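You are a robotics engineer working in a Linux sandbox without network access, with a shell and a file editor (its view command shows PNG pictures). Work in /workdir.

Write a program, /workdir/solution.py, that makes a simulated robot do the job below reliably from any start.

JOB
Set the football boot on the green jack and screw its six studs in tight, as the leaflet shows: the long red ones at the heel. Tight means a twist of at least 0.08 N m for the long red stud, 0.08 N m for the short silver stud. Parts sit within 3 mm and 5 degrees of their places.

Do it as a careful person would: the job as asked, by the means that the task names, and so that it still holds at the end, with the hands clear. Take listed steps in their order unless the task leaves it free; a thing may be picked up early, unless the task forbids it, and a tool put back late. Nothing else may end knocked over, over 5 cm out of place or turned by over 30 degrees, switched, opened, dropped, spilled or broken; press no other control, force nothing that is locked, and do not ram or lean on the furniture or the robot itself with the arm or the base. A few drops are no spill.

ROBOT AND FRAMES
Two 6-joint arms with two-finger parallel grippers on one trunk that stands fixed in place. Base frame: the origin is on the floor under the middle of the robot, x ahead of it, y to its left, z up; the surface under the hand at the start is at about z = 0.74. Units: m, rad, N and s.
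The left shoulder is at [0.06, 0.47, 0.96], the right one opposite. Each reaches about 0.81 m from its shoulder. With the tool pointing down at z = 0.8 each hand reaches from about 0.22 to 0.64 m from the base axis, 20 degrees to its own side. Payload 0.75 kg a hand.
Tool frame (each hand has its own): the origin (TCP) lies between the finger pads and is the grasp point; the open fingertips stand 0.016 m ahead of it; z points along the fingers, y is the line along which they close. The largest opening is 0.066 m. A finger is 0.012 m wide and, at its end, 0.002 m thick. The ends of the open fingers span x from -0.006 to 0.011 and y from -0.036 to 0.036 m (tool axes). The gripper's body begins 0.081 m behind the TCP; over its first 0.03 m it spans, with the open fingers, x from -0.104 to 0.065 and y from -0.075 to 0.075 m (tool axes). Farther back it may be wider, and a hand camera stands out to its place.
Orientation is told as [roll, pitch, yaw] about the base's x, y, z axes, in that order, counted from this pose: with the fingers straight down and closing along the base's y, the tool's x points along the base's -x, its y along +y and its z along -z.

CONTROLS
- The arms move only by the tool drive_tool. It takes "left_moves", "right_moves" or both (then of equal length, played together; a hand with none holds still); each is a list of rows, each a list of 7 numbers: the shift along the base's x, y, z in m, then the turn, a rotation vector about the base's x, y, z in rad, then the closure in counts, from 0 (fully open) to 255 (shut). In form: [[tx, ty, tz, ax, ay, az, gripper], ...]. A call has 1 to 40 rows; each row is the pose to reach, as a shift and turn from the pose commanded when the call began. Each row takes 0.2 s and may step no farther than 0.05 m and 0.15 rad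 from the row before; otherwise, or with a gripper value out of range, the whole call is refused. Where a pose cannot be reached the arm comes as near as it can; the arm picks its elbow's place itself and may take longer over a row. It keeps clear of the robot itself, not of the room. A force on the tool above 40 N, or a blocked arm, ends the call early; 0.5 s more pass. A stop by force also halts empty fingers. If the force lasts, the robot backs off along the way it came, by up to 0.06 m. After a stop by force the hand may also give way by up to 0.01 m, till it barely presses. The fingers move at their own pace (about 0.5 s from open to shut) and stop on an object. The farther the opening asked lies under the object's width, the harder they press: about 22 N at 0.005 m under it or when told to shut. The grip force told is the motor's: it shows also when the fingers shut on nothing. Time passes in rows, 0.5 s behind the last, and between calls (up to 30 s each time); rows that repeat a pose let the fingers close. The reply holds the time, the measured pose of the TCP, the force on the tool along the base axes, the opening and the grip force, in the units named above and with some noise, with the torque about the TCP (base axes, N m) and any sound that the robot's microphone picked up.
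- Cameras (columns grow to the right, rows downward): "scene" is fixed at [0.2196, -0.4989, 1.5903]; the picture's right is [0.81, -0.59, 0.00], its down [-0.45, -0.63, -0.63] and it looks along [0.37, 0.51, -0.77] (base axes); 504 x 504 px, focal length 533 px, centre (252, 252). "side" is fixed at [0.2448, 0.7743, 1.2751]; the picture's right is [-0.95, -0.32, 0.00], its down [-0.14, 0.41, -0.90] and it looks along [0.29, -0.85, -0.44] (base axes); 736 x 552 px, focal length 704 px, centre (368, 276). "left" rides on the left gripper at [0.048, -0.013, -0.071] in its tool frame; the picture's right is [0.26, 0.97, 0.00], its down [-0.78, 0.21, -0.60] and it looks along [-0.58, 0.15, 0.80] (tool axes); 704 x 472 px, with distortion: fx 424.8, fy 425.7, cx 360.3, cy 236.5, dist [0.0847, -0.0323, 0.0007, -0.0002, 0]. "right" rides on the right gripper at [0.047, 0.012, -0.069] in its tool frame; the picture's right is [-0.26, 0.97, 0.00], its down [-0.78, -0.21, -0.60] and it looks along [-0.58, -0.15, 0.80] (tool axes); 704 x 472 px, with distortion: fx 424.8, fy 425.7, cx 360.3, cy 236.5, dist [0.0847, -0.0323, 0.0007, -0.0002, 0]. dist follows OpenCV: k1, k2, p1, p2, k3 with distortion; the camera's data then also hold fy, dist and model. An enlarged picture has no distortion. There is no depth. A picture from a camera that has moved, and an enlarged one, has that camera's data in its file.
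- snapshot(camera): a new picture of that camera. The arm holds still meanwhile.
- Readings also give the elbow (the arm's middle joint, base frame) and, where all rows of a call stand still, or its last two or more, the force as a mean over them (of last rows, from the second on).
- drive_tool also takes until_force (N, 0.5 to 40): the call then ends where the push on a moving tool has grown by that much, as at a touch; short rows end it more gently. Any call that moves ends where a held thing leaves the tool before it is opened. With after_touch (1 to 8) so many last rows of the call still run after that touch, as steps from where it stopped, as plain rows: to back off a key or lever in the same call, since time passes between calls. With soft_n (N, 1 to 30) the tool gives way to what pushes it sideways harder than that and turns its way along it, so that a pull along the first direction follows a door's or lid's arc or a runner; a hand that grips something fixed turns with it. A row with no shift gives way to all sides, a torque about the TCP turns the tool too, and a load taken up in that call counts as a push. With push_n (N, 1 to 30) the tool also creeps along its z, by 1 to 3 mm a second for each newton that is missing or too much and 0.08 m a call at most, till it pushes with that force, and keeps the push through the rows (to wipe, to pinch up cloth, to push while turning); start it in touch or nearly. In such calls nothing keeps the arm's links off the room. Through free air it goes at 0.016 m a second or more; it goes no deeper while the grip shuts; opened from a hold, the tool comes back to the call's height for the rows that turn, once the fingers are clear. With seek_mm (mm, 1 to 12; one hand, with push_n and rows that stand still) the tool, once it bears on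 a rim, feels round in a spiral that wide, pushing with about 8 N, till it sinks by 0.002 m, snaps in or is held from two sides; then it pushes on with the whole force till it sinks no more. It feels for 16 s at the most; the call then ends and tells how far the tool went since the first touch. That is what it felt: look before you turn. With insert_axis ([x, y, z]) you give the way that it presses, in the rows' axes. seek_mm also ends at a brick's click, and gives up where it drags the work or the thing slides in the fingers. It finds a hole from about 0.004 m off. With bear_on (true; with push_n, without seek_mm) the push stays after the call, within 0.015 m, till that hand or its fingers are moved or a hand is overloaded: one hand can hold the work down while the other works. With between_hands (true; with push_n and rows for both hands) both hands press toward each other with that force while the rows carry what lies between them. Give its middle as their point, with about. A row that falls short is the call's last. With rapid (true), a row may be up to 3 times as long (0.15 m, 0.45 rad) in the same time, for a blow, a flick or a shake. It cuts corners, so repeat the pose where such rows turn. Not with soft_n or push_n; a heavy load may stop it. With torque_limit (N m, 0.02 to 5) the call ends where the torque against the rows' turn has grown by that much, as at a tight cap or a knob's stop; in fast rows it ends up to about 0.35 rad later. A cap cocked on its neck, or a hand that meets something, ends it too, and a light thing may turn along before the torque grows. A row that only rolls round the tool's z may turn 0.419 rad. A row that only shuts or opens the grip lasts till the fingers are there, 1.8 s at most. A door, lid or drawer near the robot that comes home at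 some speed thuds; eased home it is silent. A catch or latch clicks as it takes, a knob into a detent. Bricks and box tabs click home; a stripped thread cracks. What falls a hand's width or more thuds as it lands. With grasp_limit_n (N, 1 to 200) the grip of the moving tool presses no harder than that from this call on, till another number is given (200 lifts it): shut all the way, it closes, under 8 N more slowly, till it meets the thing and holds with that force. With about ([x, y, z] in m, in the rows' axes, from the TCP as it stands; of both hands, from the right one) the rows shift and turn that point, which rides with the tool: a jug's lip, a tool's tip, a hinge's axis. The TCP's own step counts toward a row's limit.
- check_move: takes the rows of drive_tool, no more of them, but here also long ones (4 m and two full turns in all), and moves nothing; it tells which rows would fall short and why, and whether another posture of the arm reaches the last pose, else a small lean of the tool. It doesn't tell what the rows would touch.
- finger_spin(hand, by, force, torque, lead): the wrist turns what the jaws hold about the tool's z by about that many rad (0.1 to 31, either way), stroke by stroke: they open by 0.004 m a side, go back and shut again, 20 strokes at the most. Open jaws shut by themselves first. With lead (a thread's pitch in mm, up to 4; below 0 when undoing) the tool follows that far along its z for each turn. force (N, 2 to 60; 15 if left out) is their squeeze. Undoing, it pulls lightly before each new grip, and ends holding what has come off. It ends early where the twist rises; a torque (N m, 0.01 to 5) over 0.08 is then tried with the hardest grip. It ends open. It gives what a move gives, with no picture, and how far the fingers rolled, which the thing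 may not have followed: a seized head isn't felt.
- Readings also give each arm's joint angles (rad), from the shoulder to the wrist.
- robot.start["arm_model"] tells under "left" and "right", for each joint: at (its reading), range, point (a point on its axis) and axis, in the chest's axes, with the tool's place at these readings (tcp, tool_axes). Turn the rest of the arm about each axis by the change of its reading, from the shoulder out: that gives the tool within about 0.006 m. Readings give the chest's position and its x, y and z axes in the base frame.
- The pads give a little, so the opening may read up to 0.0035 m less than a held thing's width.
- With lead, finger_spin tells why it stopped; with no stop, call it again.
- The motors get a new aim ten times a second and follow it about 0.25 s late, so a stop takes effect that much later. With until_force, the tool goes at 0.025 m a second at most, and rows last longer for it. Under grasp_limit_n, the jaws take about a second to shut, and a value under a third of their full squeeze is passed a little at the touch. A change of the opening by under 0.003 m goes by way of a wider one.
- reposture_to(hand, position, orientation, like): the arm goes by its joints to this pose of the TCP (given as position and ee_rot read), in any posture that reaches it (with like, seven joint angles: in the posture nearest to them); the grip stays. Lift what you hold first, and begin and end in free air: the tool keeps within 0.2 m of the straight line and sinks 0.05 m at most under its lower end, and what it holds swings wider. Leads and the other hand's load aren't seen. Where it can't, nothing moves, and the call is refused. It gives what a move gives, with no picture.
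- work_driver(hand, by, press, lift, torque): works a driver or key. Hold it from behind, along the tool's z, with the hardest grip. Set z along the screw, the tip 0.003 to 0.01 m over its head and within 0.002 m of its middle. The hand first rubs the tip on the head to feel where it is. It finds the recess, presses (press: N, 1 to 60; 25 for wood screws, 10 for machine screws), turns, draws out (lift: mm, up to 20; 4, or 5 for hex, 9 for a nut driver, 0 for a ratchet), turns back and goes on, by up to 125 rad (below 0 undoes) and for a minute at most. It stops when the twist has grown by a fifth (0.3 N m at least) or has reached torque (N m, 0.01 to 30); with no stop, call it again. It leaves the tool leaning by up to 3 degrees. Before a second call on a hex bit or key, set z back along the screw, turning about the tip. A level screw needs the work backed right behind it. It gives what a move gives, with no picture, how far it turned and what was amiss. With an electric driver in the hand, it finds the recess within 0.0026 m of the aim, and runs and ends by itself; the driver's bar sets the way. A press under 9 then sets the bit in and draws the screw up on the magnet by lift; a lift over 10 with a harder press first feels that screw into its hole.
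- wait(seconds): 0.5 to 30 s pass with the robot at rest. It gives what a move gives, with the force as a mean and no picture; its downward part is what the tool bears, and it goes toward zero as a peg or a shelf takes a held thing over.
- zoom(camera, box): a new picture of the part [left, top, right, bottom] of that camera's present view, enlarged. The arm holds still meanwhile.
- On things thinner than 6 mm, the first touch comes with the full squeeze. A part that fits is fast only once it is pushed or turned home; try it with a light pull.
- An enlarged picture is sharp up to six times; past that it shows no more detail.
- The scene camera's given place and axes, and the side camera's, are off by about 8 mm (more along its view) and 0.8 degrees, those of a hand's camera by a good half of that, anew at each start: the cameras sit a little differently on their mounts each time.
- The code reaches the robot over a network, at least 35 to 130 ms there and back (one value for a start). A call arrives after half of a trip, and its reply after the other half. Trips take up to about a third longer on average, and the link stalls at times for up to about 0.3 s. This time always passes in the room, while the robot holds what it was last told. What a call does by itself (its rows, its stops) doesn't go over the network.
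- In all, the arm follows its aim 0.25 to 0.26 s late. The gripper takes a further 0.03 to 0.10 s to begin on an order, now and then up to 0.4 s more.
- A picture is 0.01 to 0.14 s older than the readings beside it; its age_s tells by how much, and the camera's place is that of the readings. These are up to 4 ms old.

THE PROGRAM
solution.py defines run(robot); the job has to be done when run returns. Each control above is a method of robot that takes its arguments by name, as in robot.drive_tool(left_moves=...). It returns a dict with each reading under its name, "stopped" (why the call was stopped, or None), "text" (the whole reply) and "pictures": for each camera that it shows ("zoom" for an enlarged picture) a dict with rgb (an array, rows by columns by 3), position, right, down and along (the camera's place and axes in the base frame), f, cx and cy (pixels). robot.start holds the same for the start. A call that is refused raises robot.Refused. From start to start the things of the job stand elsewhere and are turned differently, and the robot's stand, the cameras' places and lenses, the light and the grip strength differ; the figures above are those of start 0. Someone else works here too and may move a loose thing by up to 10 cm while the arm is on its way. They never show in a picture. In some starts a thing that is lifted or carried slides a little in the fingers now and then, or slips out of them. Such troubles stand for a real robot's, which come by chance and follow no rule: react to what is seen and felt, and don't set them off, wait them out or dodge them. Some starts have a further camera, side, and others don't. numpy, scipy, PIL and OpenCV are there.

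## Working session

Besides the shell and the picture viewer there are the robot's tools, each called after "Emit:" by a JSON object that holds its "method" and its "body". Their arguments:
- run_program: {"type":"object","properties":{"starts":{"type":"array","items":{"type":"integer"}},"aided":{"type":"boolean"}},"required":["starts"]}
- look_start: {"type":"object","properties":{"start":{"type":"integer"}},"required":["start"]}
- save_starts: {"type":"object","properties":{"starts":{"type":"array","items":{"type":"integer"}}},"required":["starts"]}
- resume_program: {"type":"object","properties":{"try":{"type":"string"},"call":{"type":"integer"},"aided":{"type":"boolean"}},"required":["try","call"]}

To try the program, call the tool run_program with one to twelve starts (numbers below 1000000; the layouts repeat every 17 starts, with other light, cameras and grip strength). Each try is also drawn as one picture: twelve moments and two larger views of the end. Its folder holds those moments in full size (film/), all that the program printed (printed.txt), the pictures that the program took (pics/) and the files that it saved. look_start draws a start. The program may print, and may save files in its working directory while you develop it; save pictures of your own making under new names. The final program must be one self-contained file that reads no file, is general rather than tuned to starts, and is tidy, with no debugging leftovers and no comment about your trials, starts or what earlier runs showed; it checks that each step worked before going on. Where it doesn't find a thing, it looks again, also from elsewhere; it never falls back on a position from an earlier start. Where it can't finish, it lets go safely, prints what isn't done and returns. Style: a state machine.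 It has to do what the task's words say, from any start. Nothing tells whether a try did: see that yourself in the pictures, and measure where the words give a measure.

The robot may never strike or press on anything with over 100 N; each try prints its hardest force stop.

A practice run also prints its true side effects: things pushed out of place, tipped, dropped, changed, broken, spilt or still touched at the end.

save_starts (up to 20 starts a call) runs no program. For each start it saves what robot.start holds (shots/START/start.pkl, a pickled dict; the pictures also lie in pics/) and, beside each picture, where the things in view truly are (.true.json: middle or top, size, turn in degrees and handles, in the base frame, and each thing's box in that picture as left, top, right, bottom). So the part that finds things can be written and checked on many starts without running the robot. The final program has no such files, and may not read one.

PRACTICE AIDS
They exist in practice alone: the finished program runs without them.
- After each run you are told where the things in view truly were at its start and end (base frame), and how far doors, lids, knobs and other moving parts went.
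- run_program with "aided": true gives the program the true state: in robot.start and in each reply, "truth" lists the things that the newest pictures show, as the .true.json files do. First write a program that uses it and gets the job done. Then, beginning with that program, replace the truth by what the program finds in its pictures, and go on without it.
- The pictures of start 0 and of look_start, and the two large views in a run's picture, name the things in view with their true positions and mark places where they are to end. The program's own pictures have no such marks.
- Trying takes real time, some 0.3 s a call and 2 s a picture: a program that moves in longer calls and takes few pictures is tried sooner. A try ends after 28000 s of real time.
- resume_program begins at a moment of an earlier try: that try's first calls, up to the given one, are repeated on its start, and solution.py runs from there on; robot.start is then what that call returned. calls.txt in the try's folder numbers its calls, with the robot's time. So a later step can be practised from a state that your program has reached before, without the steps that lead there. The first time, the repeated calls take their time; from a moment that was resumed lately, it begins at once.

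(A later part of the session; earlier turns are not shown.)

```bash
cd /workdir && cat src/d_look.py src/e_job.py
```

```text
# ---------------------------------------------------------------- looking

class Bench:
    """What is known of the boot, the jack and the stud block, and the ways to look at them."""

    HAND = np.array([[x, y, z] for x, z in ((-0.104, -0.081), (0.075, -0.06), (0, 0.017), (0, -0.2))
                     for y in (-0.06, 0.06)])

    def __init__(self, arms):
        self.arms = arms
        self.survey = Survey(arms)
        self.parts = {}
        self.seated_studs = {}
        self.random = np.random.default_rng(0)

    def where(self, name):
        return self.survey.where(self.parts[name])

    def put(self, name, guess, **spread):
        self.parts[name] = self.survey.add_part(guess, **spread)

    def viewpoint(self, arm, points, heading, lean, distance, floor):
        """A pose of the tool, about as wished and over the floor, whose camera sees the points."""
        count, middle, mount = 6000, points.mean(0), arm.mount()
        off = self.random.normal(size=(count, 4))
        angles = [heading, -lean, 0] + off[:, :3] * [25 * DEG, 12 * DEG, 12 * DEG]
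        axes = Rotation.from_euler('ZYZ', angles).as_matrix() @ leaning(0, 0)
        clear = arm.lens.clear_of_fingers(mount, arm.opening, 22)
        aimed = arm.lens.size * self.random.uniform((0.3, 0.2), (0.7, 0.7), (count, 2))
        sight = carry(mount, unit(arm.lens.rays(aimed)) * distance * np.exp(0.25 * off[:, 3:]))
        places = middle - np.einsum('nij,nj->ni', axes, sight)
        in_tool = np.einsum('nji,nkj->nki', axes, points - places[:, None])
        hidden = 1 - sample(clear, arm.lens.pixels(carry(inverse(mount), in_tool)), 0).mean(1)
        hand = places[:, None] + np.einsum('nij,kj->nki', axes, self.HAND)
        stretch = np.linalg.norm(places - HAND_LENGTH * axes[:, :, 2] - arm.shoulder, axis=1)
        other = carry(self.other(arm).tool(), self.HAND)
        room = np.linalg.norm(hand[:, :, None] - other, axis=-1).min((1, 2))
        free = ((hand[..., 2].min(1) > floor) & (hand[..., 0].min(1) > 0.16) & (hand[..., 0].max(1) < 0.64)
                & (room > 0.09) & (stretch > 0.27) & (stretch < EASY_REACH - 0.008))
        cost = 40 * hidden + (off ** 2).sum(1)
        for k in sorted(np.flatnonzero(free), key=cost.__getitem__)[:60]:
            if arm.solve(pose(places[k], axes[k])) is not None:
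                return pose(places[k], axes[k])
        raise Setback(f'the {arm.side} hand finds no place to look from')

    def other(self, arm):
        return self.arms[1 - self.arms.index(arm)]

    def look(self, arm, points, aside=0.0, lean=0.0, distance=0.25, floor=TABLE + 0.19):
        heading = arm.bearing(points.mean(0)) + aside
        arm.swing(self.viewpoint(arm, points, heading, lean, distance, floor))
        return arm.snapshot()

    def see_fingers(self, views):
        """Finds how the camera sits on its hand from the outline of the fingers."""
        view = views[-1]
        bright = np.max([each.rgb.max(2) for each in views], axis=0)
        outline = finger_outline(view.gap)
        expected, spread = self.survey.expect(view, None)
        frame = slide_onto(bright < 0.42 * np.median(bright[20:70, 200:500]), view.lens, expected, outline, 45)
        for reach in (22, 12, 6, 3):
            marks = edge_marks(-bright, np.ones_like(view.clear), view.lens, frame, outline, reach, 8, 0.5)
            frame = marks.fit(view.lens, frame, expected, spread)
        fitting = np.sum(np.abs(marks.misfit(view.lens, frame)) < 2)
        note('fingers', view.arm.side, fitting, to_vector(inverse(expected) @ frame) * 1000)  # dbg
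        if fitting >= 36:
            self.survey.add_sighting(view, None, frame, marks)
        return fitting >= 36

    def spot(self, name, views):
        """Takes in the rough pose of the boot or the jack from the view that shows most of it."""
        colour, height, area = {'boot': (View.cyan, SOLE_ON_BOARD, SOLE_AREA),
                                'jack': (View.dark_green, TABLE + PLATE[2], 4 * PLATE[0] * PLATE[1])}[name]
        seen, guess = max((largest_patch(view, colour(view) & view.clear, height) for view in views),
                          key=lambda patch: patch[0])
        note('spot', name, seen / area, None if guess is None else to_vector(guess))  # dbg
        if seen < 0.2 * area:
            return None
        if guess[1, 1] > 0:
            guess = guess @ pose(axes=turn(np.pi * Z))
        return guess @ pose(-PLATE[2] * Z * (name == 'jack'))

    def socket_marks(self, view, sole, tolerance):
        """The sockets in a view of a sole that lies in the plane of the given pose, and its pose there."""
        spots = socket_spots(view, sole)
        shift, pairs = match_pattern(SOCKETS, view.on_plane(spots, sole)[0], tolerance)
        sockets, found = np.reshape(pairs, (-1, 2)).astype(int).T
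        return Marks.spots(SOCKETS[sockets], spots[found], 0.15), sole @ shift

    def sight(self, view, name, frame, marks, **spread):
        """Adds a sighting of a part, which counts as moved if it is not where it was."""
        surprise = self.survey.surprise(view, self.parts[name], frame, marks)
        note('sight', name, view.arm.side, len(marks.points), 'surprise %.1f' % surprise, 'misfit %.2f' % np.std(marks.misfit(view.lens, frame)), to_vector(inverse(self.survey.expect(view, self.parts[name])[0]) @ frame) * 1000)  # dbg
        if surprise > 9:
            before, now = self.where(name), view.camera() @ frame
            swivel = heading_of(now[:3, 1]) - heading_of(before[:3, 1])
            self.put(name, pose([*now[:2, 3], before[2, 3]], turn(swivel * Z) @ before[:3, :3]), **spread)
            if self.survey.surprise(view, self.parts[name], frame, marks) > 9:
                return False
        self.survey.add_sighting(view, self.parts[name], frame, marks)
        return True

    def see_boot(self, view, least=4):
        marks, sole = self.socket_marks(view, self.where('boot'), 14 * MM)
        if len(marks.points) < 2 * least:
            note('boot not seen', len(marks.points) // 2)  # dbg
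            return False
        spread = self.survey.expect(view, self.parts['boot'])[1] + MOVED
        frame = inverse(view.camera()) @ sole
        frame = marks.fit(view.lens, frame, frame, spread)
        return np.abs(marks.misfit(view.lens, frame)).max() < 6 and self.sight(view, 'boot', frame, marks)

    def see_held_boot(self, view, guess):
        """The pose of the boot, which hangs in a hand near the guessed pose; None if it does not."""
        spread = np.diag([0.02, 0.02, 0.02, 0.2, 0.1, 0.1]) ** 2
        for tolerance in (16 * MM, 4 * MM):
            marks, sole = self.socket_marks(view, guess, tolerance)
            if len(marks.points) < 8:
                return None
            frame = inverse(view.camera()) @ sole
            frame = marks.fit(view.lens, frame, frame, spread)
            guess = view.camera() @ frame
        note('held boot', len(marks.points) // 2, 'misfit %.2f' % np.abs(marks.misfit(view.lens, frame)).max())  # dbg
        return guess if np.sort(np.abs(marks.misfit(view.lens, frame)))[7] < 4 else None

    def see_block(self, view, least=3):
        """Finds the block by its studs; gives the colours by seat, or None."""
        block = self.where('block')
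        spots, colours = stud_spots(view, block @ pose(STUD_MIDDLE))
        shift, pairs = match_pattern(SEATS, view.on_plane(spots, block @ pose(STUD_MIDDLE))[0], 9 * MM)
        if len(pairs) < least:
            note('block not seen', len(spots), len(pairs))  # dbg
            return None
        frame = inverse(view.camera()) @ block @ shift
        points = np.array([SEATS[seat] + STUD_MIDDLE for seat, _ in pairs])
        pixels = view.lens.pixels(carry(frame, points)) + [
            spots[k] - hull_centre(view.lens.pixels(carry(frame, SEATS[seat] + coloured_part(colours[k]))))
            for seat, k in pairs]
        marks = Marks.spots(points, pixels, 0.3 * MM * view.lens.focal[0] / carry(frame, points)[:, 2].mean())
        frame = marks.fit(view.lens, frame, frame, self.survey.expect(view, self.parts['block'])[1] + MOVED)
        if np.abs(marks.misfit(view.lens, frame)).max() < 6 and self.sight(view, 'block', frame, marks, height=0.002):
            return {seat: colours[k] for seat, k in pairs}

    def see_jack(self, view):
        expected, spread = self.survey.expect(view, self.parts['jack'])
        frame, reaches = expected, (6, 3)
        if np.trace(spread[:3, :3]) > (2 * MM) ** 2:
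            frame = slide_onto(view.dark_green(), view.lens, frame, jack_outline(inverse(frame)[:3, 3]), 75)
            reaches = (25, 18, 12, 8, 5, 3)
        for reach in reaches:
            marks = edge_marks(view.green - 1.15 * view.red, view.clear, view.lens, frame,
                               jack_outline(inverse(frame)[:3, 3]), reach, 4, 0.6)
            frame = marks.fit(view.lens, frame, expected, spread)
        fitting = np.sum(np.abs(marks.misfit(view.lens, frame)) < 2)
        surprise = self.survey.surprise(view, self.parts['jack'], frame, marks)
        note('jack', view.arm.side, fitting, len(marks.points), 'surprise %.1f' % surprise, to_vector(inverse(expected) @ frame) * 1000)  # dbg
        draw('jack', view, marks, frame)  # dbg
        if fitting < 45 or surprise > 9:
            return False
        self.survey.add_sighting(view, self.parts['jack'], frame, marks)
        return True


# ---------------------------------------------------------------- the job

class Job:
    """The state machine: each state is a method that returns the next one."""

    def __init__(self, robot):
        self.link = Link(robot)
        self.left, self.right = Arm(self.link, 'left'), Arm(self.link, 'right')
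        self.bench = Bench([self.left, self.right])
        self.views = []

    def run(self, state):
        while state:
            checkpoint(self, state)  # dbg
            state = state()

    def park(self, arm):
        goal = pose([0.3, 0.36 * arm.outward, TABLE + 0.29], leaning(0, 0))
        if np.linalg.norm(arm.miss(goal)) > 0.03:
            arm.swing(goal)

    def sweep(self, arm, ahead):
        """Pictures of an arm's half of the table."""
        views = []
        for heading in (0, -45, 15):
            arm.swing(pose([ahead, 0.23 * arm.outward, TABLE + 0.3], leaning(heading * DEG * arm.outward, 0)))
            views.append(arm.snapshot())
        return views

    def look_round(self):
        """Sweeps both cameras over the table, which also shows how they sit on the hands."""
        for arm in self.bench.arms:
            arm.reposture([0.32, 0.26 * arm.outward, TABLE + 0.3], 0)
        for arm in self.bench.arms:
            views = self.sweep(arm, 0.32)
            if not self.bench.see_fingers(views):
                raise Setback(f'the {arm.side} camera does not show its fingers')
            self.views += views
        return self.find_jack

    def search(self, name):
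        """Yields rough poses of a part, from one set of pictures after another."""
        for attempt in range(4):
            if attempt or not self.views:
                self.views = [view for arm in self.bench.arms for view in self.sweep(arm, 0.28 + 0.04 * attempt)]
            guess = self.bench.spot(name, self.views)
            if guess is not None:
                yield guess
        raise Setback(f'the {name} is nowhere to be seen')

    def find_boot(self):
        bench = self.bench
        for guess in self.search('boot'):
            self.park(self.right)
            bench.put('boot', guess, height=0.002)
            seen = [bench.see_boot(bench.look(self.left, carry(bench.where('boot'), SOCKETS), *view), 5)
                    for view in ((0, 0, 0.3), (25 * DEG, 20 * DEG, 0.24), (-20 * DEG, 5 * DEG, 0.22),
                                 (-35 * DEG, 35 * DEG, 0.22))]
            self.views = []
            if seen[-1]:
                return self.reach_for_boot

    def find_jack(self):
        bench = self.bench
        for guess in self.search('jack'):
            bench.put('jack', guess, height=0.002)
            seen = []
            for arm in (self.right, self.left):
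                self.park(bench.other(arm))
                seen.append(sum(bench.see_jack(bench.look(arm, carry(bench.where('jack'), BOLTS * [1.4, 1.15, 1]), *view))
                                for view in ((0, 0, 0.33), (20 * DEG * arm.outward, 10 * DEG, 0.33))))
            note('jack', to_vector(bench.where('jack')) * 1000, seen)  # dbg
            if all(seen):
                return self.find_boot

    def boot_grasp(self):
        """The tool's pose where the boot balances, leaning sideways only as far as the reach asks."""
        over_jack = self.bench.where('jack') @ pose((SOLE_ON_JACK + 0.02) * Z)
        for sideways in np.arange(8, 22, 2) * DEG:
            axes = turn(sideways * Y)
            grasp = tool_at(BALANCE_EDGE + axes @ (MM * np.array([30.7, 0, -7])), axes @ leaning(90 * DEG, 42 * DEG))
            if max(self.left.stretch(sole @ grasp) for sole in (over_jack, self.bench.where('boot'))) < EASY_REACH - 0.02:
                break
        note('sideways', sideways / DEG)  # dbg
        return grasp, axes[:, 2]

    def reach_for_boot(self):
        """Comes down over the waist, and starts anew if the boot is no longer where it was."""
        arm, bench = self.left, self.bench
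        boot = bench.where('boot')
        self.grasp, self.way_out = self.boot_grasp()
        at_waist = pose(-14 * MM * Y) @ self.grasp
        for move, height in ((arm.swing, 0.08), (arm.line, 0.04)):
            move(bench.where('boot') @ pose(height * self.way_out) @ at_waist)
            if not bench.see_boot(arm.snapshot(), 3) or apart(bench.where('boot'), boot, SOCKETS) > 6 * MM:
                arm.line(pose(0.06 * Z) @ arm.tool())
                return self.find_boot
        arm.line(bench.where('boot') @ at_waist, 0.04)
        arm.line(bench.where('boot') @ self.grasp, 0.02)
        arm.settle(bench.where('boot') @ self.grasp, MM, 1.5 * MM, 5)
        note('miss', arm.miss(bench.where('boot') @ self.grasp) * 1000)  # dbg
        return self.grip_boot

    def grip_boot(self):
        arm = self.left
        gap = arm.grip(0)
        st(arm, 'gripped')  # dbg
        if not 0.052 < gap < 0.065:
            raise Setback('the fingers are not round the boot')
        self.grasp = inverse(self.bench.where('boot')) @ arm.tool()
        arm.load = BOOT_WEIGHT
        start = arm.tool()
        arm.line(pose(0.03 * Z) @ start, 0.02)
        arm.line(pose(0.095 * Z) @ start, 0.06)
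        return self.carry_boot

    def seated(self):
        return self.bench.where('jack') @ pose(SOLE_ON_JACK * Z)

    def carry_boot(self):
        bench = self.bench
        over = pose(0.055 * Z) @ self.seated()
        self.left.swing(over @ self.grasp, 0.35)
        points = np.vstack([carry(over, SOCKETS), carry(self.seated(), SOCKETS), carry(bench.where('jack'), BOLTS)])
        bench.see_jack(bench.look(self.right, points, 0, 0, 0.33, TABLE + 0.27))
        return self.align_boot

    def held_boot(self):
        """The held boot's pose over the jack, as the right camera sees it."""
        boot = self.bench.see_held_boot(self.right.snapshot(), self.left.tool() @ inverse(self.grasp))
        if boot is None:
            raise Setback('the boot is not seen in the hand')
        self.grasp = inverse(boot) @ self.left.tool()
        self.left.point = carry(inverse(self.grasp), LAST_HOLE)
        boot = inverse(self.bench.where('jack')) @ boot
        note('boot in jack', to_vector(boot) * 1000, 'hole-pin', (carry(boot, LAST_HOLE) - PIN_TOP) * 1000, 'tip in boot', carry(self.grasp, TIP) * 1000)  # dbg
        return boot

    def hole_at(self, boot, offset):
        """The tool's pose that has the last's hole so far off the pin's top; the boot keeps its pitch."""
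        for roll in np.arange(4) * DEG:
            axes = turn(np.arcsin(boot[2, 1]) * X) @ turn(roll * Y)
            goal = self.bench.where('jack') @ tool_at(PIN_TOP + offset, axes, LAST_HOLE) @ self.grasp
            if self.left.stretch(goal) < EASY_REACH - 0.006:
                break
        note('roll', roll / DEG, 'stretch', self.left.stretch(goal))  # dbg
        return goal

    def align_boot(self):
        """Brings the last's hole over the pin, a little towards the toe."""
        arm = self.left
        boot = self.held_boot()
        if carry(boot, LAST_HOLE)[2] > PIN_TOP[2] + 25 * MM:
            arm.line(self.hole_at(boot, MM * np.array([0, 2, 18])), 0.02)
            boot = self.held_boot()
        for _ in range(3):
            arm.settle(self.hole_at(boot, MM * np.array([0, 2, 6])), 0.7 * MM, 2.5 * MM, 4)
            boot = self.held_boot()
            off = carry(boot, LAST_HOLE) - PIN_TOP
            if abs(off[0]) < 0.8 * MM and 0.5 * MM < off[1] < 3.5 * MM:
                break
        self.height = off[2]
        return self.feel_for_pin

    def tremble_down(self, depth, rows):
        arm = self.left
        start, (end,) = arm.joints(), arm.plan([pose(-depth * Z) @ arm.tool()])
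        row = np.arange(1, rows + 1)[:, None]
        arm.follow(start + row / rows * (end - start) + np.sin(row * np.pi / 3) * [0, 0, 0, 0, 0, 0.008], free=False)
        self.height = carry(self.held_boot(), LAST_HOLE)[2] - PIN_TOP[2]

    def feel_for_pin(self):
        """Lowers the boot with a tremor. It hinges between the fingers, which sweeps the hole over the pin."""
        self.tremble_down(self.height + 5 * MM, 36)
        return self.lower_boot if self.height < -2 * MM else self.align_boot

    def lower_boot(self):
        arm = self.left
        for _ in range(4):
            left_to_go = arm.tool()[2, 3] - (self.seated() @ self.grasp)[2, 3]
            if left_to_go < 2.5 * MM:
                break
            self.tremble_down(left_to_go + 3 * MM, 18)
        arm.load, arm.point = 0, TIP
        arm.line(arm.tool(), free=False)
        arm.grip(OPEN)
        arm.line(pose(self.seated()[:3, :3] @ (0.05 * self.way_out - 0.01 * Y)) @ arm.tool(), 0.03)
        return self.check_boot

    def check_boot(self):
        bench = self.bench
        bench.put('boot', self.seated(), tilt=0.05)
        for arm in (self.left, self.right):
            self.park(bench.other(arm))
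            for view in ((0, 10 * DEG, 0.26), (0, 35 * DEG, 0.2)):
                view = bench.look(arm, carry(self.seated(), SOCKETS), *view, TABLE + 0.21)
                bench.see_boot(view, 5)
                bench.see_jack(view)
        note('seated', to_vector(inverse(self.seated()) @ bench.where('boot')) * 1000, 'jack', to_vector(bench.where('jack')) * 1000); tb()  # dbg
        return self.done

    def done(self):
        return None


def run(robot):
    job = Job(robot)
    job.run(job.look_round)
```

```bash
cd /workdir && cat dev/harness.py dev/lib.py dev/n.sh dev/show.py dev/ed.py; ls tmp dev runs | head -200
```

```text
# ================= development harness
import pickle, io, base64, zlib, traceback, time as _time
np.set_printoptions(precision=2, suppress=True, linewidth=220)
class _Rec:
    def __init__(s, robot, count=0):
        s.r = robot; s.count = count; s.Refused = robot.Refused; s.start = robot.start
        s.log = [('start', {}, s.strip(robot.start))]; s.truth = {}; s.t = 0; s.take(robot.start)
    def take(s, r):
        if r.get('truth'): s.truth = r['truth']
        if 'time' in r: s.t = r['time']
    def strip(s, r):
        r = dict(r); r['pictures'] = {c: {k: v for k, v in p.items() if k != 'rgb'} for c, p in r.get('pictures', {}).items()}; return r
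    def __getattr__(s, n):
        def f(**k):
            s.count += 1
            try: r = getattr(s.r, n)(**k)
            except s.Refused as e:
                s.log.append((n, k, {'refused': str(e), 'pictures': {}})); raise
            s.log.append((n, k, dict(s.strip(r), count=s.count))); s.take(r)
            if r.get('stopped'): note('STOPPED', r['stopped'])
            for key in r:
                if 'sound' in key or 'hear' in key: note('SOUND', key, r[key])
            return r
        return f
_R = None; _notes = []; _cps = []
def note(*a):
    _notes.append(('%d %.0fs ' % (_R.count, _R.t) if _R else '') + ' '.join(('%.4g' % x if isinstance(x, float) else str(x)) for x in a))
def truth(name): return [t for t in _R.truth if name in t['name']]
def peek(cam, place=None, size=0.08):
    if cam not in _CAMS: return
    if place is None: return _R.snapshot(camera=cam)
    p = _CAMS[cam]; d = np.array(place) - p['position']; z = d @ p['along']
    u, v, h = p['cx'] + p['f'] * (d @ p['right']) / z, p['cy'] + p['f'] * (d @ p['down']) / z, p['f'] * size / z
    try: return _R.zoom(camera=cam, box=[int(max(u - h, 0)), int(max(v - h, 0)), int(min(u + h, 2 * p['cx'])), int(min(v + h, 2 * p['cy']))])
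    except _R.Refused: pass
def draw(name, view, marks, frame):
    im = cv2.resize(view.rgb.astype(np.uint8)[..., ::-1], None, fx=2, fy=2)
    for a, b in zip(marks.pixels, view.lens.pixels(carry(frame, marks.points))):
        cv2.circle(im, tuple((2 * a).astype(int).tolist()), 2, (0, 0, 255), -1); cv2.circle(im, tuple((2 * b).astype(int).tolist()), 1, (0, 255, 255), -1)
    cv2.imwrite('dbg_%04d_%s.jpg' % (_R.count, name), im)
class _P(pickle.Pickler):
    def persistent_id(s, o):
        if isinstance(o, _Rec): return 'robot'
        if isinstance(o, type) and globals().get(o.__name__) is o and o.__module__ == Job.__module__: return 'class ' + o.__name__
        if isinstance(o, View): return 'none'
        if isinstance(o, np.ndarray) and o.dtype == np.uint8 and o.size > 100000: return 'none'
class _U(pickle.Unpickler):
    def persistent_load(s, i): return _R if i == 'robot' else None if i == 'none' else globals()[i[6:]]
class _Stop(BaseException): pass
def checkpoint(job, state):
    b = io.BytesIO(); _P(b).dump((job, _CAMS)); _cps.append((_R.count, state.__name__, zlib.compress(b.getvalue())))
    note('=====', state.__name__)
    if _STOP and len(_cps) > 1 and sum(c[1] == _STOP.split(':')[0] for c in _cps[1:]) >= int((_STOP + ':1').split(':')[1]): raise _Stop()
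_plain_run = run
def run(robot):
    global _R, _CAMS
    _R = _Rec(robot, _RESUME[0] if _RESUME else 0)
    try:
        if _RESUME:
            job, _CAMS = _U(io.BytesIO(zlib.decompress(base64.b64decode(_RESUME[2])))).load()
            if 'left_position' in robot.start: job.link.reading = robot.start
            if 'patch' in globals(): patch(job)
            if 'experiment' in globals(): checkpoint(job, job.run); experiment(job)
            else: job.run(getattr(job, _RESUME[1]))
        else:
            _CAMS = {c: p for c, p in _R.log[0][2]['pictures'].items() if c in ('scene', 'side')}
            _plain_run(_R)
    except _Stop: pass
    except Exception:
        note(traceback.format_exc()); print(traceback.format_exc()[-150:])
    finally:
        open('notes.txt', 'w').write('\n'.join(_notes) + '\n')
        pickle.dump(_R.log, open('log.pkl', 'wb')); pickle.dump(_cps, open('cps.pkl', 'wb'))
def st(a, tag): note(tag, 'tip', carry(a.tool(), TIP) * 1000, 'F', a.read('ft_force'), 'M', a.read('moment'), 'gap', float(a.read('finger_gap')), float(a.read('grasp_force')), 'cmd-q', (a.joints(a.commanded) - a.joints()) * 1000)
def tb(): note([(t['name'][:8], t['centre'], t['yaw'], t['tilt'], t['foot_top_z']) for t in _R.truth if 'boot' in t['name'] or 'board' in t['name']])
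def zoom(r,point,size):
    c=carry(inverse(r.tool()@r.mount()),point); v=r.lens.pixels(c); size=size*425/c[2]
    try: return _R.zoom(camera=r.side,box=[max(0,int(v[0]-size*1.2)),max(0,int(v[1]-size)),min(704,int(v[0]+size*1.2)),min(472,int(v[1]+size))])
    except _R.Refused: pass
def ts(): note([(t['name'][5:9], t['centre'], t['yaw'], t['tilt'], t['foot_top_z']) for t in _R.truth if t['name'].endswith('stud') and abs(t['foot_top_z'][0]-0.755)>0.0012])
import glob,json,pickle,sys,os,time
for _f in sorted(glob.glob('/workdir/src/*.py')): exec(compile(open(_f).read(),_f,'exec'))
np.set_printoptions(precision=2,suppress=True,linewidth=200)
def load(f):
    p=json.load(open(f[:-4]+'.json'))
    p={k:(np.array(v) if isinstance(v,list) else v) for k,v in p.items()}
    p['rgb']=cv2.imread(f)[...,::-1].copy(); return p
class FakeRobot:
    class Refused(Exception): pass
    def __init__(s,start): s.start=start
import io,zlib
def note(*a): print(*a)
def draw(*a): pass
def checkpoint(*a): pass
def peek(*a,**k): pass
class _U(pickle.Unpickler):
    def persistent_load(s,i): return None if i in('robot','none') else globals()[i[6:]]
class Run:
    """pictures of a run by call number, and the job at its checkpoints"""
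    def __init__(s,name):
        s.d='/workdir/runs/'+name; s.log=pickle.load(open(s.d+'/log.pkl','rb')); s.cps=pickle.load(open(s.d+'/cps.pkl','rb'))
        files=sorted([f for f in glob.glob(s.d+'/pics/*.png')],key=lambda f:int(os.path.basename(f).split('_')[0]))
        s.pics={}; last=s.log[0][2]; items=[]
        for n,k,r in s.log[1:]:
            if 'left_position' in r: last=r
            for c in r['pictures']: items.append((r['count'],c,k.get('camera'),last,r))
        for f,(count,c,cam,last,r) in zip(files[-len(items):],items): s.pics[count]=(f,cam,last,r['pictures'][c])
    def job(s,count=10**9,after=False):
        c=[c for c in s.cps if c[0]>=count][:1] if after else [c for c in s.cps if c[0]<=count]
        return _U(io.BytesIO(zlib.decompress((c or s.cps)[-1][2]))).load()[0]
    def view(s,count,job=None):
        f,cam,last,p=s.pics[count]; job=job or s.job(count); job.link.reading=last
        return View(dict(p,rgb=cv2.imread(f)[...,::-1].copy()),getattr(job,cam,None)),job
def mont(ims,nc,out='/workdir/tmp/a.png',sc=1):
    ims=[cv2.resize(np.ascontiguousarray(i),None,fx=sc,fy=sc,interpolation=cv2.INTER_AREA if sc<1 else cv2.INTER_CUBIC) for i in ims]
    H=max(i.shape[0] for i in ims); W=max(i.shape[1] for i in ims); M=np.zeros(((len(ims)+nc-1)//nc*H,nc*W,3),np.uint8)
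    for k,i in enumerate(ims): M[k//nc*H:,k%nc*W:][:i.shape[0],:i.shape[1]]=i
    cv2.imwrite(out,M)
def label(im,t,sc=0.6): im=np.ascontiguousarray(im); cv2.putText(im,str(t),(4,int(28*sc)),0,sc,(0,255,255),1+(sc>0.7)); return im
def gravity(arm,joints):
    frame, points, axes = arm.chain(joints)
    weights = ((2, 11.8, (points[1] + points[2]) / 2), (3, 9.8, (points[2] + points[4]) / 2), (4, 3.9, points[4]), (6, 9.8, carry(frame, [-0.008, 0, -0.11])))
    torque = np.zeros(6)
    for count, weight, centre in weights: torque[:count] -= weight * np.cross(axes[:count], centre - points[:count])[:, 2]
    return torque
def moves(R):
    """(count, arm, q before, commanded joint path, q after, reply) for every drive_tool"""
    job=R.job(0,True); job.link.reading=R.log[0][2]; out=[]
    for n,k,r in R.log[1:]:
        if 'refused' in r: continue
        if n=='reposture_to': getattr(job,k['hand']).commanded=pose(k['position'],leaning(k['orientation'][2],0))
        if n=='snapshot' and k['camera'] in('left','right'):
            a=getattr(job,k['camera']); p=r['pictures'][a.side]; T=pose(p['position'],np.array([p['right'],p['down'],p['along']]).T)@inverse(from_vector(MOUNTS[a.side]))
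            a.reading_offset=(a.reading_offset+T[:3,3]-a.read('position'))/2
        if n=='drive_tool':
            for a in (job.left,job.right):
                if a.side+'_moves' in k:
                    q0=a.joints(); C=[pose(a.commanded[:3,3]+w[:3],turn(w[3:6])@a.commanded[:3,:3]) for w in k[a.side+'_moves']]
                    qc=[q0]
                    for c in [a.commanded]+C:
                        x=a.unchain(c,qc[-1]); qc.append(qc[-1] if x is None else x)
                    job.link.reading=r; a.commanded=a.read_pose() if r['stopped'] else C[-1]
                    out.append((r['count'],a,q0,np.array(qc[1:]),a.joints(),r))
        if 'left_position' in r: job.link.reading=r
    return out
def refresh(blob):
    job,cams=_U(io.BytesIO(zlib.decompress(blob))).load(); new=Job(FakeRobot(pickle.load(open('/workdir/shots/0/start.pkl','rb'))))
    job.link.robot=new.link.robot
    for a,b in ((job,new),(job.left,new.left),(job.right,new.right),(job.bench,new.bench),(job.bench.survey,new.bench.survey),(job.link,new.link)):
        for k,v in b.__dict__.items(): a.__dict__.setdefault(k,v)
    class P(pickle.Pickler):
        def persistent_id(s,o):
            if isinstance(o,FakeRobot): return 'robot'
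            if isinstance(o,type) and globals().get(o.__name__) is o and o.__module__==Job.__module__: return 'class '+o.__name__
    b=io.BytesIO(); P(b).dump((job,cams)); return zlib.compress(b.getvalue())
#!/bin/bash
# n.sh [count] [from-pattern] [drop-pattern]: notes of the latest runs
cd /workdir; for R in $(ls runs | sort | tail -${1:-1}); do echo "### $R"; sed -n "/${2:-.}/,\$p" runs/$R/notes.txt | grep -Ev "${3:-^$}" | sed -E 's/ +/ /g' | cut -c1-200; done
"""show.py RUN ncols scale [from-to | counts...] [cam=NAME]: montage of a run's pictures by call number -> tmp/a.png"""
exec(open('/workdir/dev/lib.py').read())
R=Run(sys.argv[1]); sel=[]; cam=[a[4:] for a in sys.argv[4:] if a.startswith('cam=')]; sc=float(sys.argv[3])
for a in [a for a in sys.argv[4:] if '=' not in a] or ['0-99999']:
    lo,hi=(a+'-'+a).split('-')[:2]; sel+=[c for c in R.pics if int(lo)<=c<=int(hi) and (not cam or R.pics[c][1] in cam)]
def fit(i): k=sc*472/i.shape[0]; return cv2.resize(i,None,fx=k,fy=k,interpolation=cv2.INTER_AREA)
mont([label(fit(cv2.imread(R.pics[c][0])),f'{c} {R.pics[c][1]}',0.5) for c in sel],int(sys.argv[2])); print(sel)
import re
def swap(path, name, new):
    """replace def/class `name` (any indentation) by new text"""
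    path='/workdir/src/'+path
    s=open(path).read(); ms=list(re.finditer(r'^( *)(def|class) '+name+r'\b',s,re.M)); assert len(ms)==1,(name,len(ms)); m=ms[0]; ind=len(m.group(1))
    lines=s[m.start():].splitlines(True); n=1; last=1
    while n<len(lines) and (not lines[n].strip() or len(lines[n])-len(lines[n].lstrip())>ind):
        n+=1
        if lines[n-1].strip(): last=n
    if new.strip(): open(path,'w').write(s[:m.start()]+new.strip('\n')+'\n'+''.join(lines[last:]))
    else: open(path,'w').write(s[:m.start()]+''.join(lines[n:]))
def rep(path,a,b,count=1):
    path='/workdir/src/'+path; s=open(path).read(); assert s.count(a)==count,(a,s.count(a)); open(path,'w').write(s.replace(a,b))
dev:
arm0.py
base.py
cam.py
ed.py
harness.py
kin.py
lib.py
n.sh
off.py
plotq.py
show.py

runs:
002_start1
003_start1
004_start0
005_start0
006_start1
006_start13
006_start15
006_start3
006_start5
006_start7
007_start11
007_start12
007_start2
009_start0
009_start2
010_start0
010_start2
011_start0
012_start0
013_start0
013_start2
014_start2
015_start2
016_start2
017_start0
018_start0
019_start2
020_start2
021_start2
022_start2
023_start0
024_start0
025_start0
026_start0
027_start0
028_start0
029_start0
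030_start0
031_start0
032_start0
033_start1
033_start10
033_start3
033_start4
033_start6
033_start7
033_start8
033_start9
034_start1
034_start4
034_start7
035_start1
035_start4
035_start7
036_start0

tmp:
a.png
an1.py
an2.py
an3.py
b.png
boot.pkl
boot.py
boot2.py
e.py
err.pkl
err.py
err2.py
fing.py
g.py
jack.py
m0.png
m1.png
mont.py
mv.py
ortho.py
t1.py
t2.py
x1.py
```

```bash
cd /workdir && ls -lt tmp | head -8 && cat tmp/x1.py && python - <<'E'
import cv2,numpy as np
ims=[cv2.imread(f'start0/pics/000_{c}.png') for c in ('scene','side')]
ims=[cv2.resize(i,None,fx=552/i.shape[0],fy=552/i.shape[0]) for i in ims]
cv2.imwrite('tmp/a.png',np.hstack(ims))
E
```

```text
total 20436
-rw-r--r-- 1 agent agent      504 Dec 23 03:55 t1.py
-rw-r--r-- 1 agent agent     2667 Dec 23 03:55 e.py
-rw-r--r-- 1 agent agent  2569225 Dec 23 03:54 a.png
-rw-r--r-- 1 agent agent      942 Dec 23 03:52 x1.py
-rw-r--r-- 1 agent agent      596 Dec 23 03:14 an3.py
-rw-r--r-- 1 agent agent      376 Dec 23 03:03 t2.py
-rw-r--r-- 1 agent agent      483 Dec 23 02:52 an2.py
def experiment(job):
    a,r,b=job.left,job.right,job.bench
    S=job.S; r.point=TIP_NEAR; r.trim*=0.3; r.extra_band*=0
    def G(psi,h,o=0): return tool_at(S+h*MM*Z+o,leaning(r.bearing(S)+psi*DEG,42*DEG),TIP_NEAR)
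    def w(t):
        zoom(a,S+0.006*Z,0.018); zoom(r,S+0.006*Z,0.018)
        note(t,-r.miss(G(0,0))*1000,'gap',r.read('finger_gap')*1000,[(t['centre'],t['yaw'],t['tilt']) for t in _R.truth if t['centre'][2]>.8 and 'lea' not in t['name']])
    def sweep(p0,p1,h,n,push=None): r.send(r.lead(r.plan([G(p0+(p1-p0)*s,h) for s in [0,*eased(n)]]),push)[0])
    w('start'); r.grip(0.026); r.pause(5); w('opened'); r.grip(0); r.line(G(30,13),0.01); w('lifted')
    r.settle(G(30,9),.5*MM,2*MM); w('over'); r.line(G(30,3),0.005,free=False); w('down')
    sweep(30,0,4,6); w('turned 30'); r.line(G(0,9),0.01,free=False); w('pulled'); r.line(G(0,4),0.01,free=False); sweep(0,40,4,8); r.line(G(40,12),0.01,free=False); w('undone pulled')
```

View /workdir/tmp/a.png

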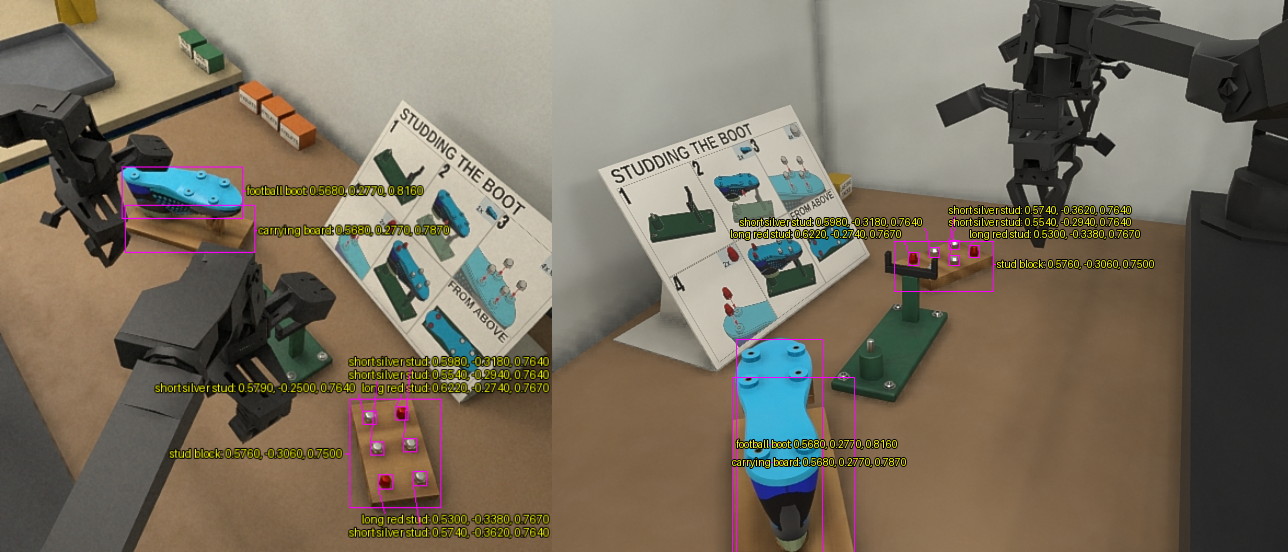

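```bash
cd /workdir && cat tmp/t1.py; dev/n.sh 1; python dev/show.py 036_start0 4 0.62 156-157 166-167 175-176 180-181
```

```text
exec(open('/workdir/dev/lib.py').read())
R=Run('036_start0')
for c in (156,157):
    v,job=R.view(c); F=edge_field(v.rgb); print(v.lens.focal,v.lens.centre,v.lens.size,to_vector(inverse(v.told)@v.arm.chain(v.joints)[0]@from_vector(MOUNTS[v.arm.side]))*1000,v.joints-v.arm.joints())
    S=pose(job.S); out=[]
    for r in np.r_[np.arange(2.4,4.5,.1),np.arange(9.4,10.8,.1)]:
        sh,s=lay_edges(F,v,carry(S,arc(ring(r*MM,0,48))),30); out.append('%.1f:%.2f%s'%(r,s,sh) if s>.35 else '')
    print(*out)
### 036_start0
147 241s ===== run
149 241s start [ 1.59 -0.04 8.41] gap 14.9 [([0.56, -0.02, 0.844], 179.0, 2), ([0.588, -0.048, 0.905], -141.0, 1)]
153 244s opened [1.33 0.25 8.88] gap 26 [([0.56, -0.02, 0.844], 180.0, 0), ([0.585, -0.047, 0.906], -140.0, 0)]
157 248s lifted [ 2.82 0.94 20.1 ] gap 15.2 [([0.559, -0.02, 0.844], 180.0, 0), ([0.589, -0.047, 0.917], -138.0, 1)]
158 250s nudge [ -2.82 -0.94 -11.1 ] step [ 3.47 0. 31.99 0. -22.33 0. ] short [ -2.24 -2.48 20.55 11.4 -4.83 -14.24]
159 252s nudge [-2.29 -1.76 -5.41] step [ 0. 0. 13.2 0. 0. 0. ] short [-0.08 -0.68 9.12 3.36 -2.15 -3.14]
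160 253s nudge [-1.26 -0.79 -2.83] step [0. 0. 6.87 0. 0. 0. ] short [-0.6 0.36 5.72 3.98 1.22 -2.84]
161 255s nudge [-1.3 -0.52 -2.4 ] step [ -4.96 0. 10.63 25.23 0. -25.22] short [-1.52 -0.84 10.19 5.25 -4.44 -9.99]
162 256s nudge [-0.55 -1.06 -2.88] step [ 0. 0. 8.28 0. -4.92 0. ] short [-0.41 1.73 7.41 1.38 -4.91 -2.3 ]
163 258s nudge [-0.37 -1.05 -3.57] step [ 0. -0. 10.49 0. -7.9 0. ] short [-0.24 -0.98 4.7 0.75 -0.31 -2.38]
164 259s nudge [-0.67 -0.66 -1.16] step [ 0. -0. 3.18 0. 0. -7.82] short [-0.37 -1.41 5.33 2.93 -3.54 5.47]
165 261s nudge [-0.45 -0.51 -0.56] step [-0.81 0. 0. 0. 3.99 8.28] short [-1.07 1.88 0.44 3.9 -4.11 -1.71]
167 261s over [-0.88 -0.05 9.97] gap 14.9 [([0.56, -0.021, 0.844], 180.0, 0), ([0.586, -0.048, 0.906], -138.0, 0)]
170 264s down [3.45 0.4 7.72] gap 14.9 [([0.56, -0.02, 0.844], 178.0, 3), ([0.59, -0.048, 0.905], -139.0, 2)]
173 266s turned 30 [ 3.2 -0.55 8.1 ] gap 14.9 [([0.56, -0.02, 0.844], 178.0, 3), ([0.589, -0.048, 0.904], -170.0, 3)]
176 268s pulled [ 0.62 -0.1 8.76] gap 14.9 [([0.56, -0.02, 0.844], 179.0, 2), ([0.587, -0.048, 0.905], -169.0, 2)]
181 275s undone pulled [ 0.63 -0.47 10. ] gap 14.9 [([0.56, -0.02, 0.844], -180.0, 0), ([0.587, -0.05, 0.906], -130.0, 4)]
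[156, 157, 166, 167, 175, 176, 180, 181]
```

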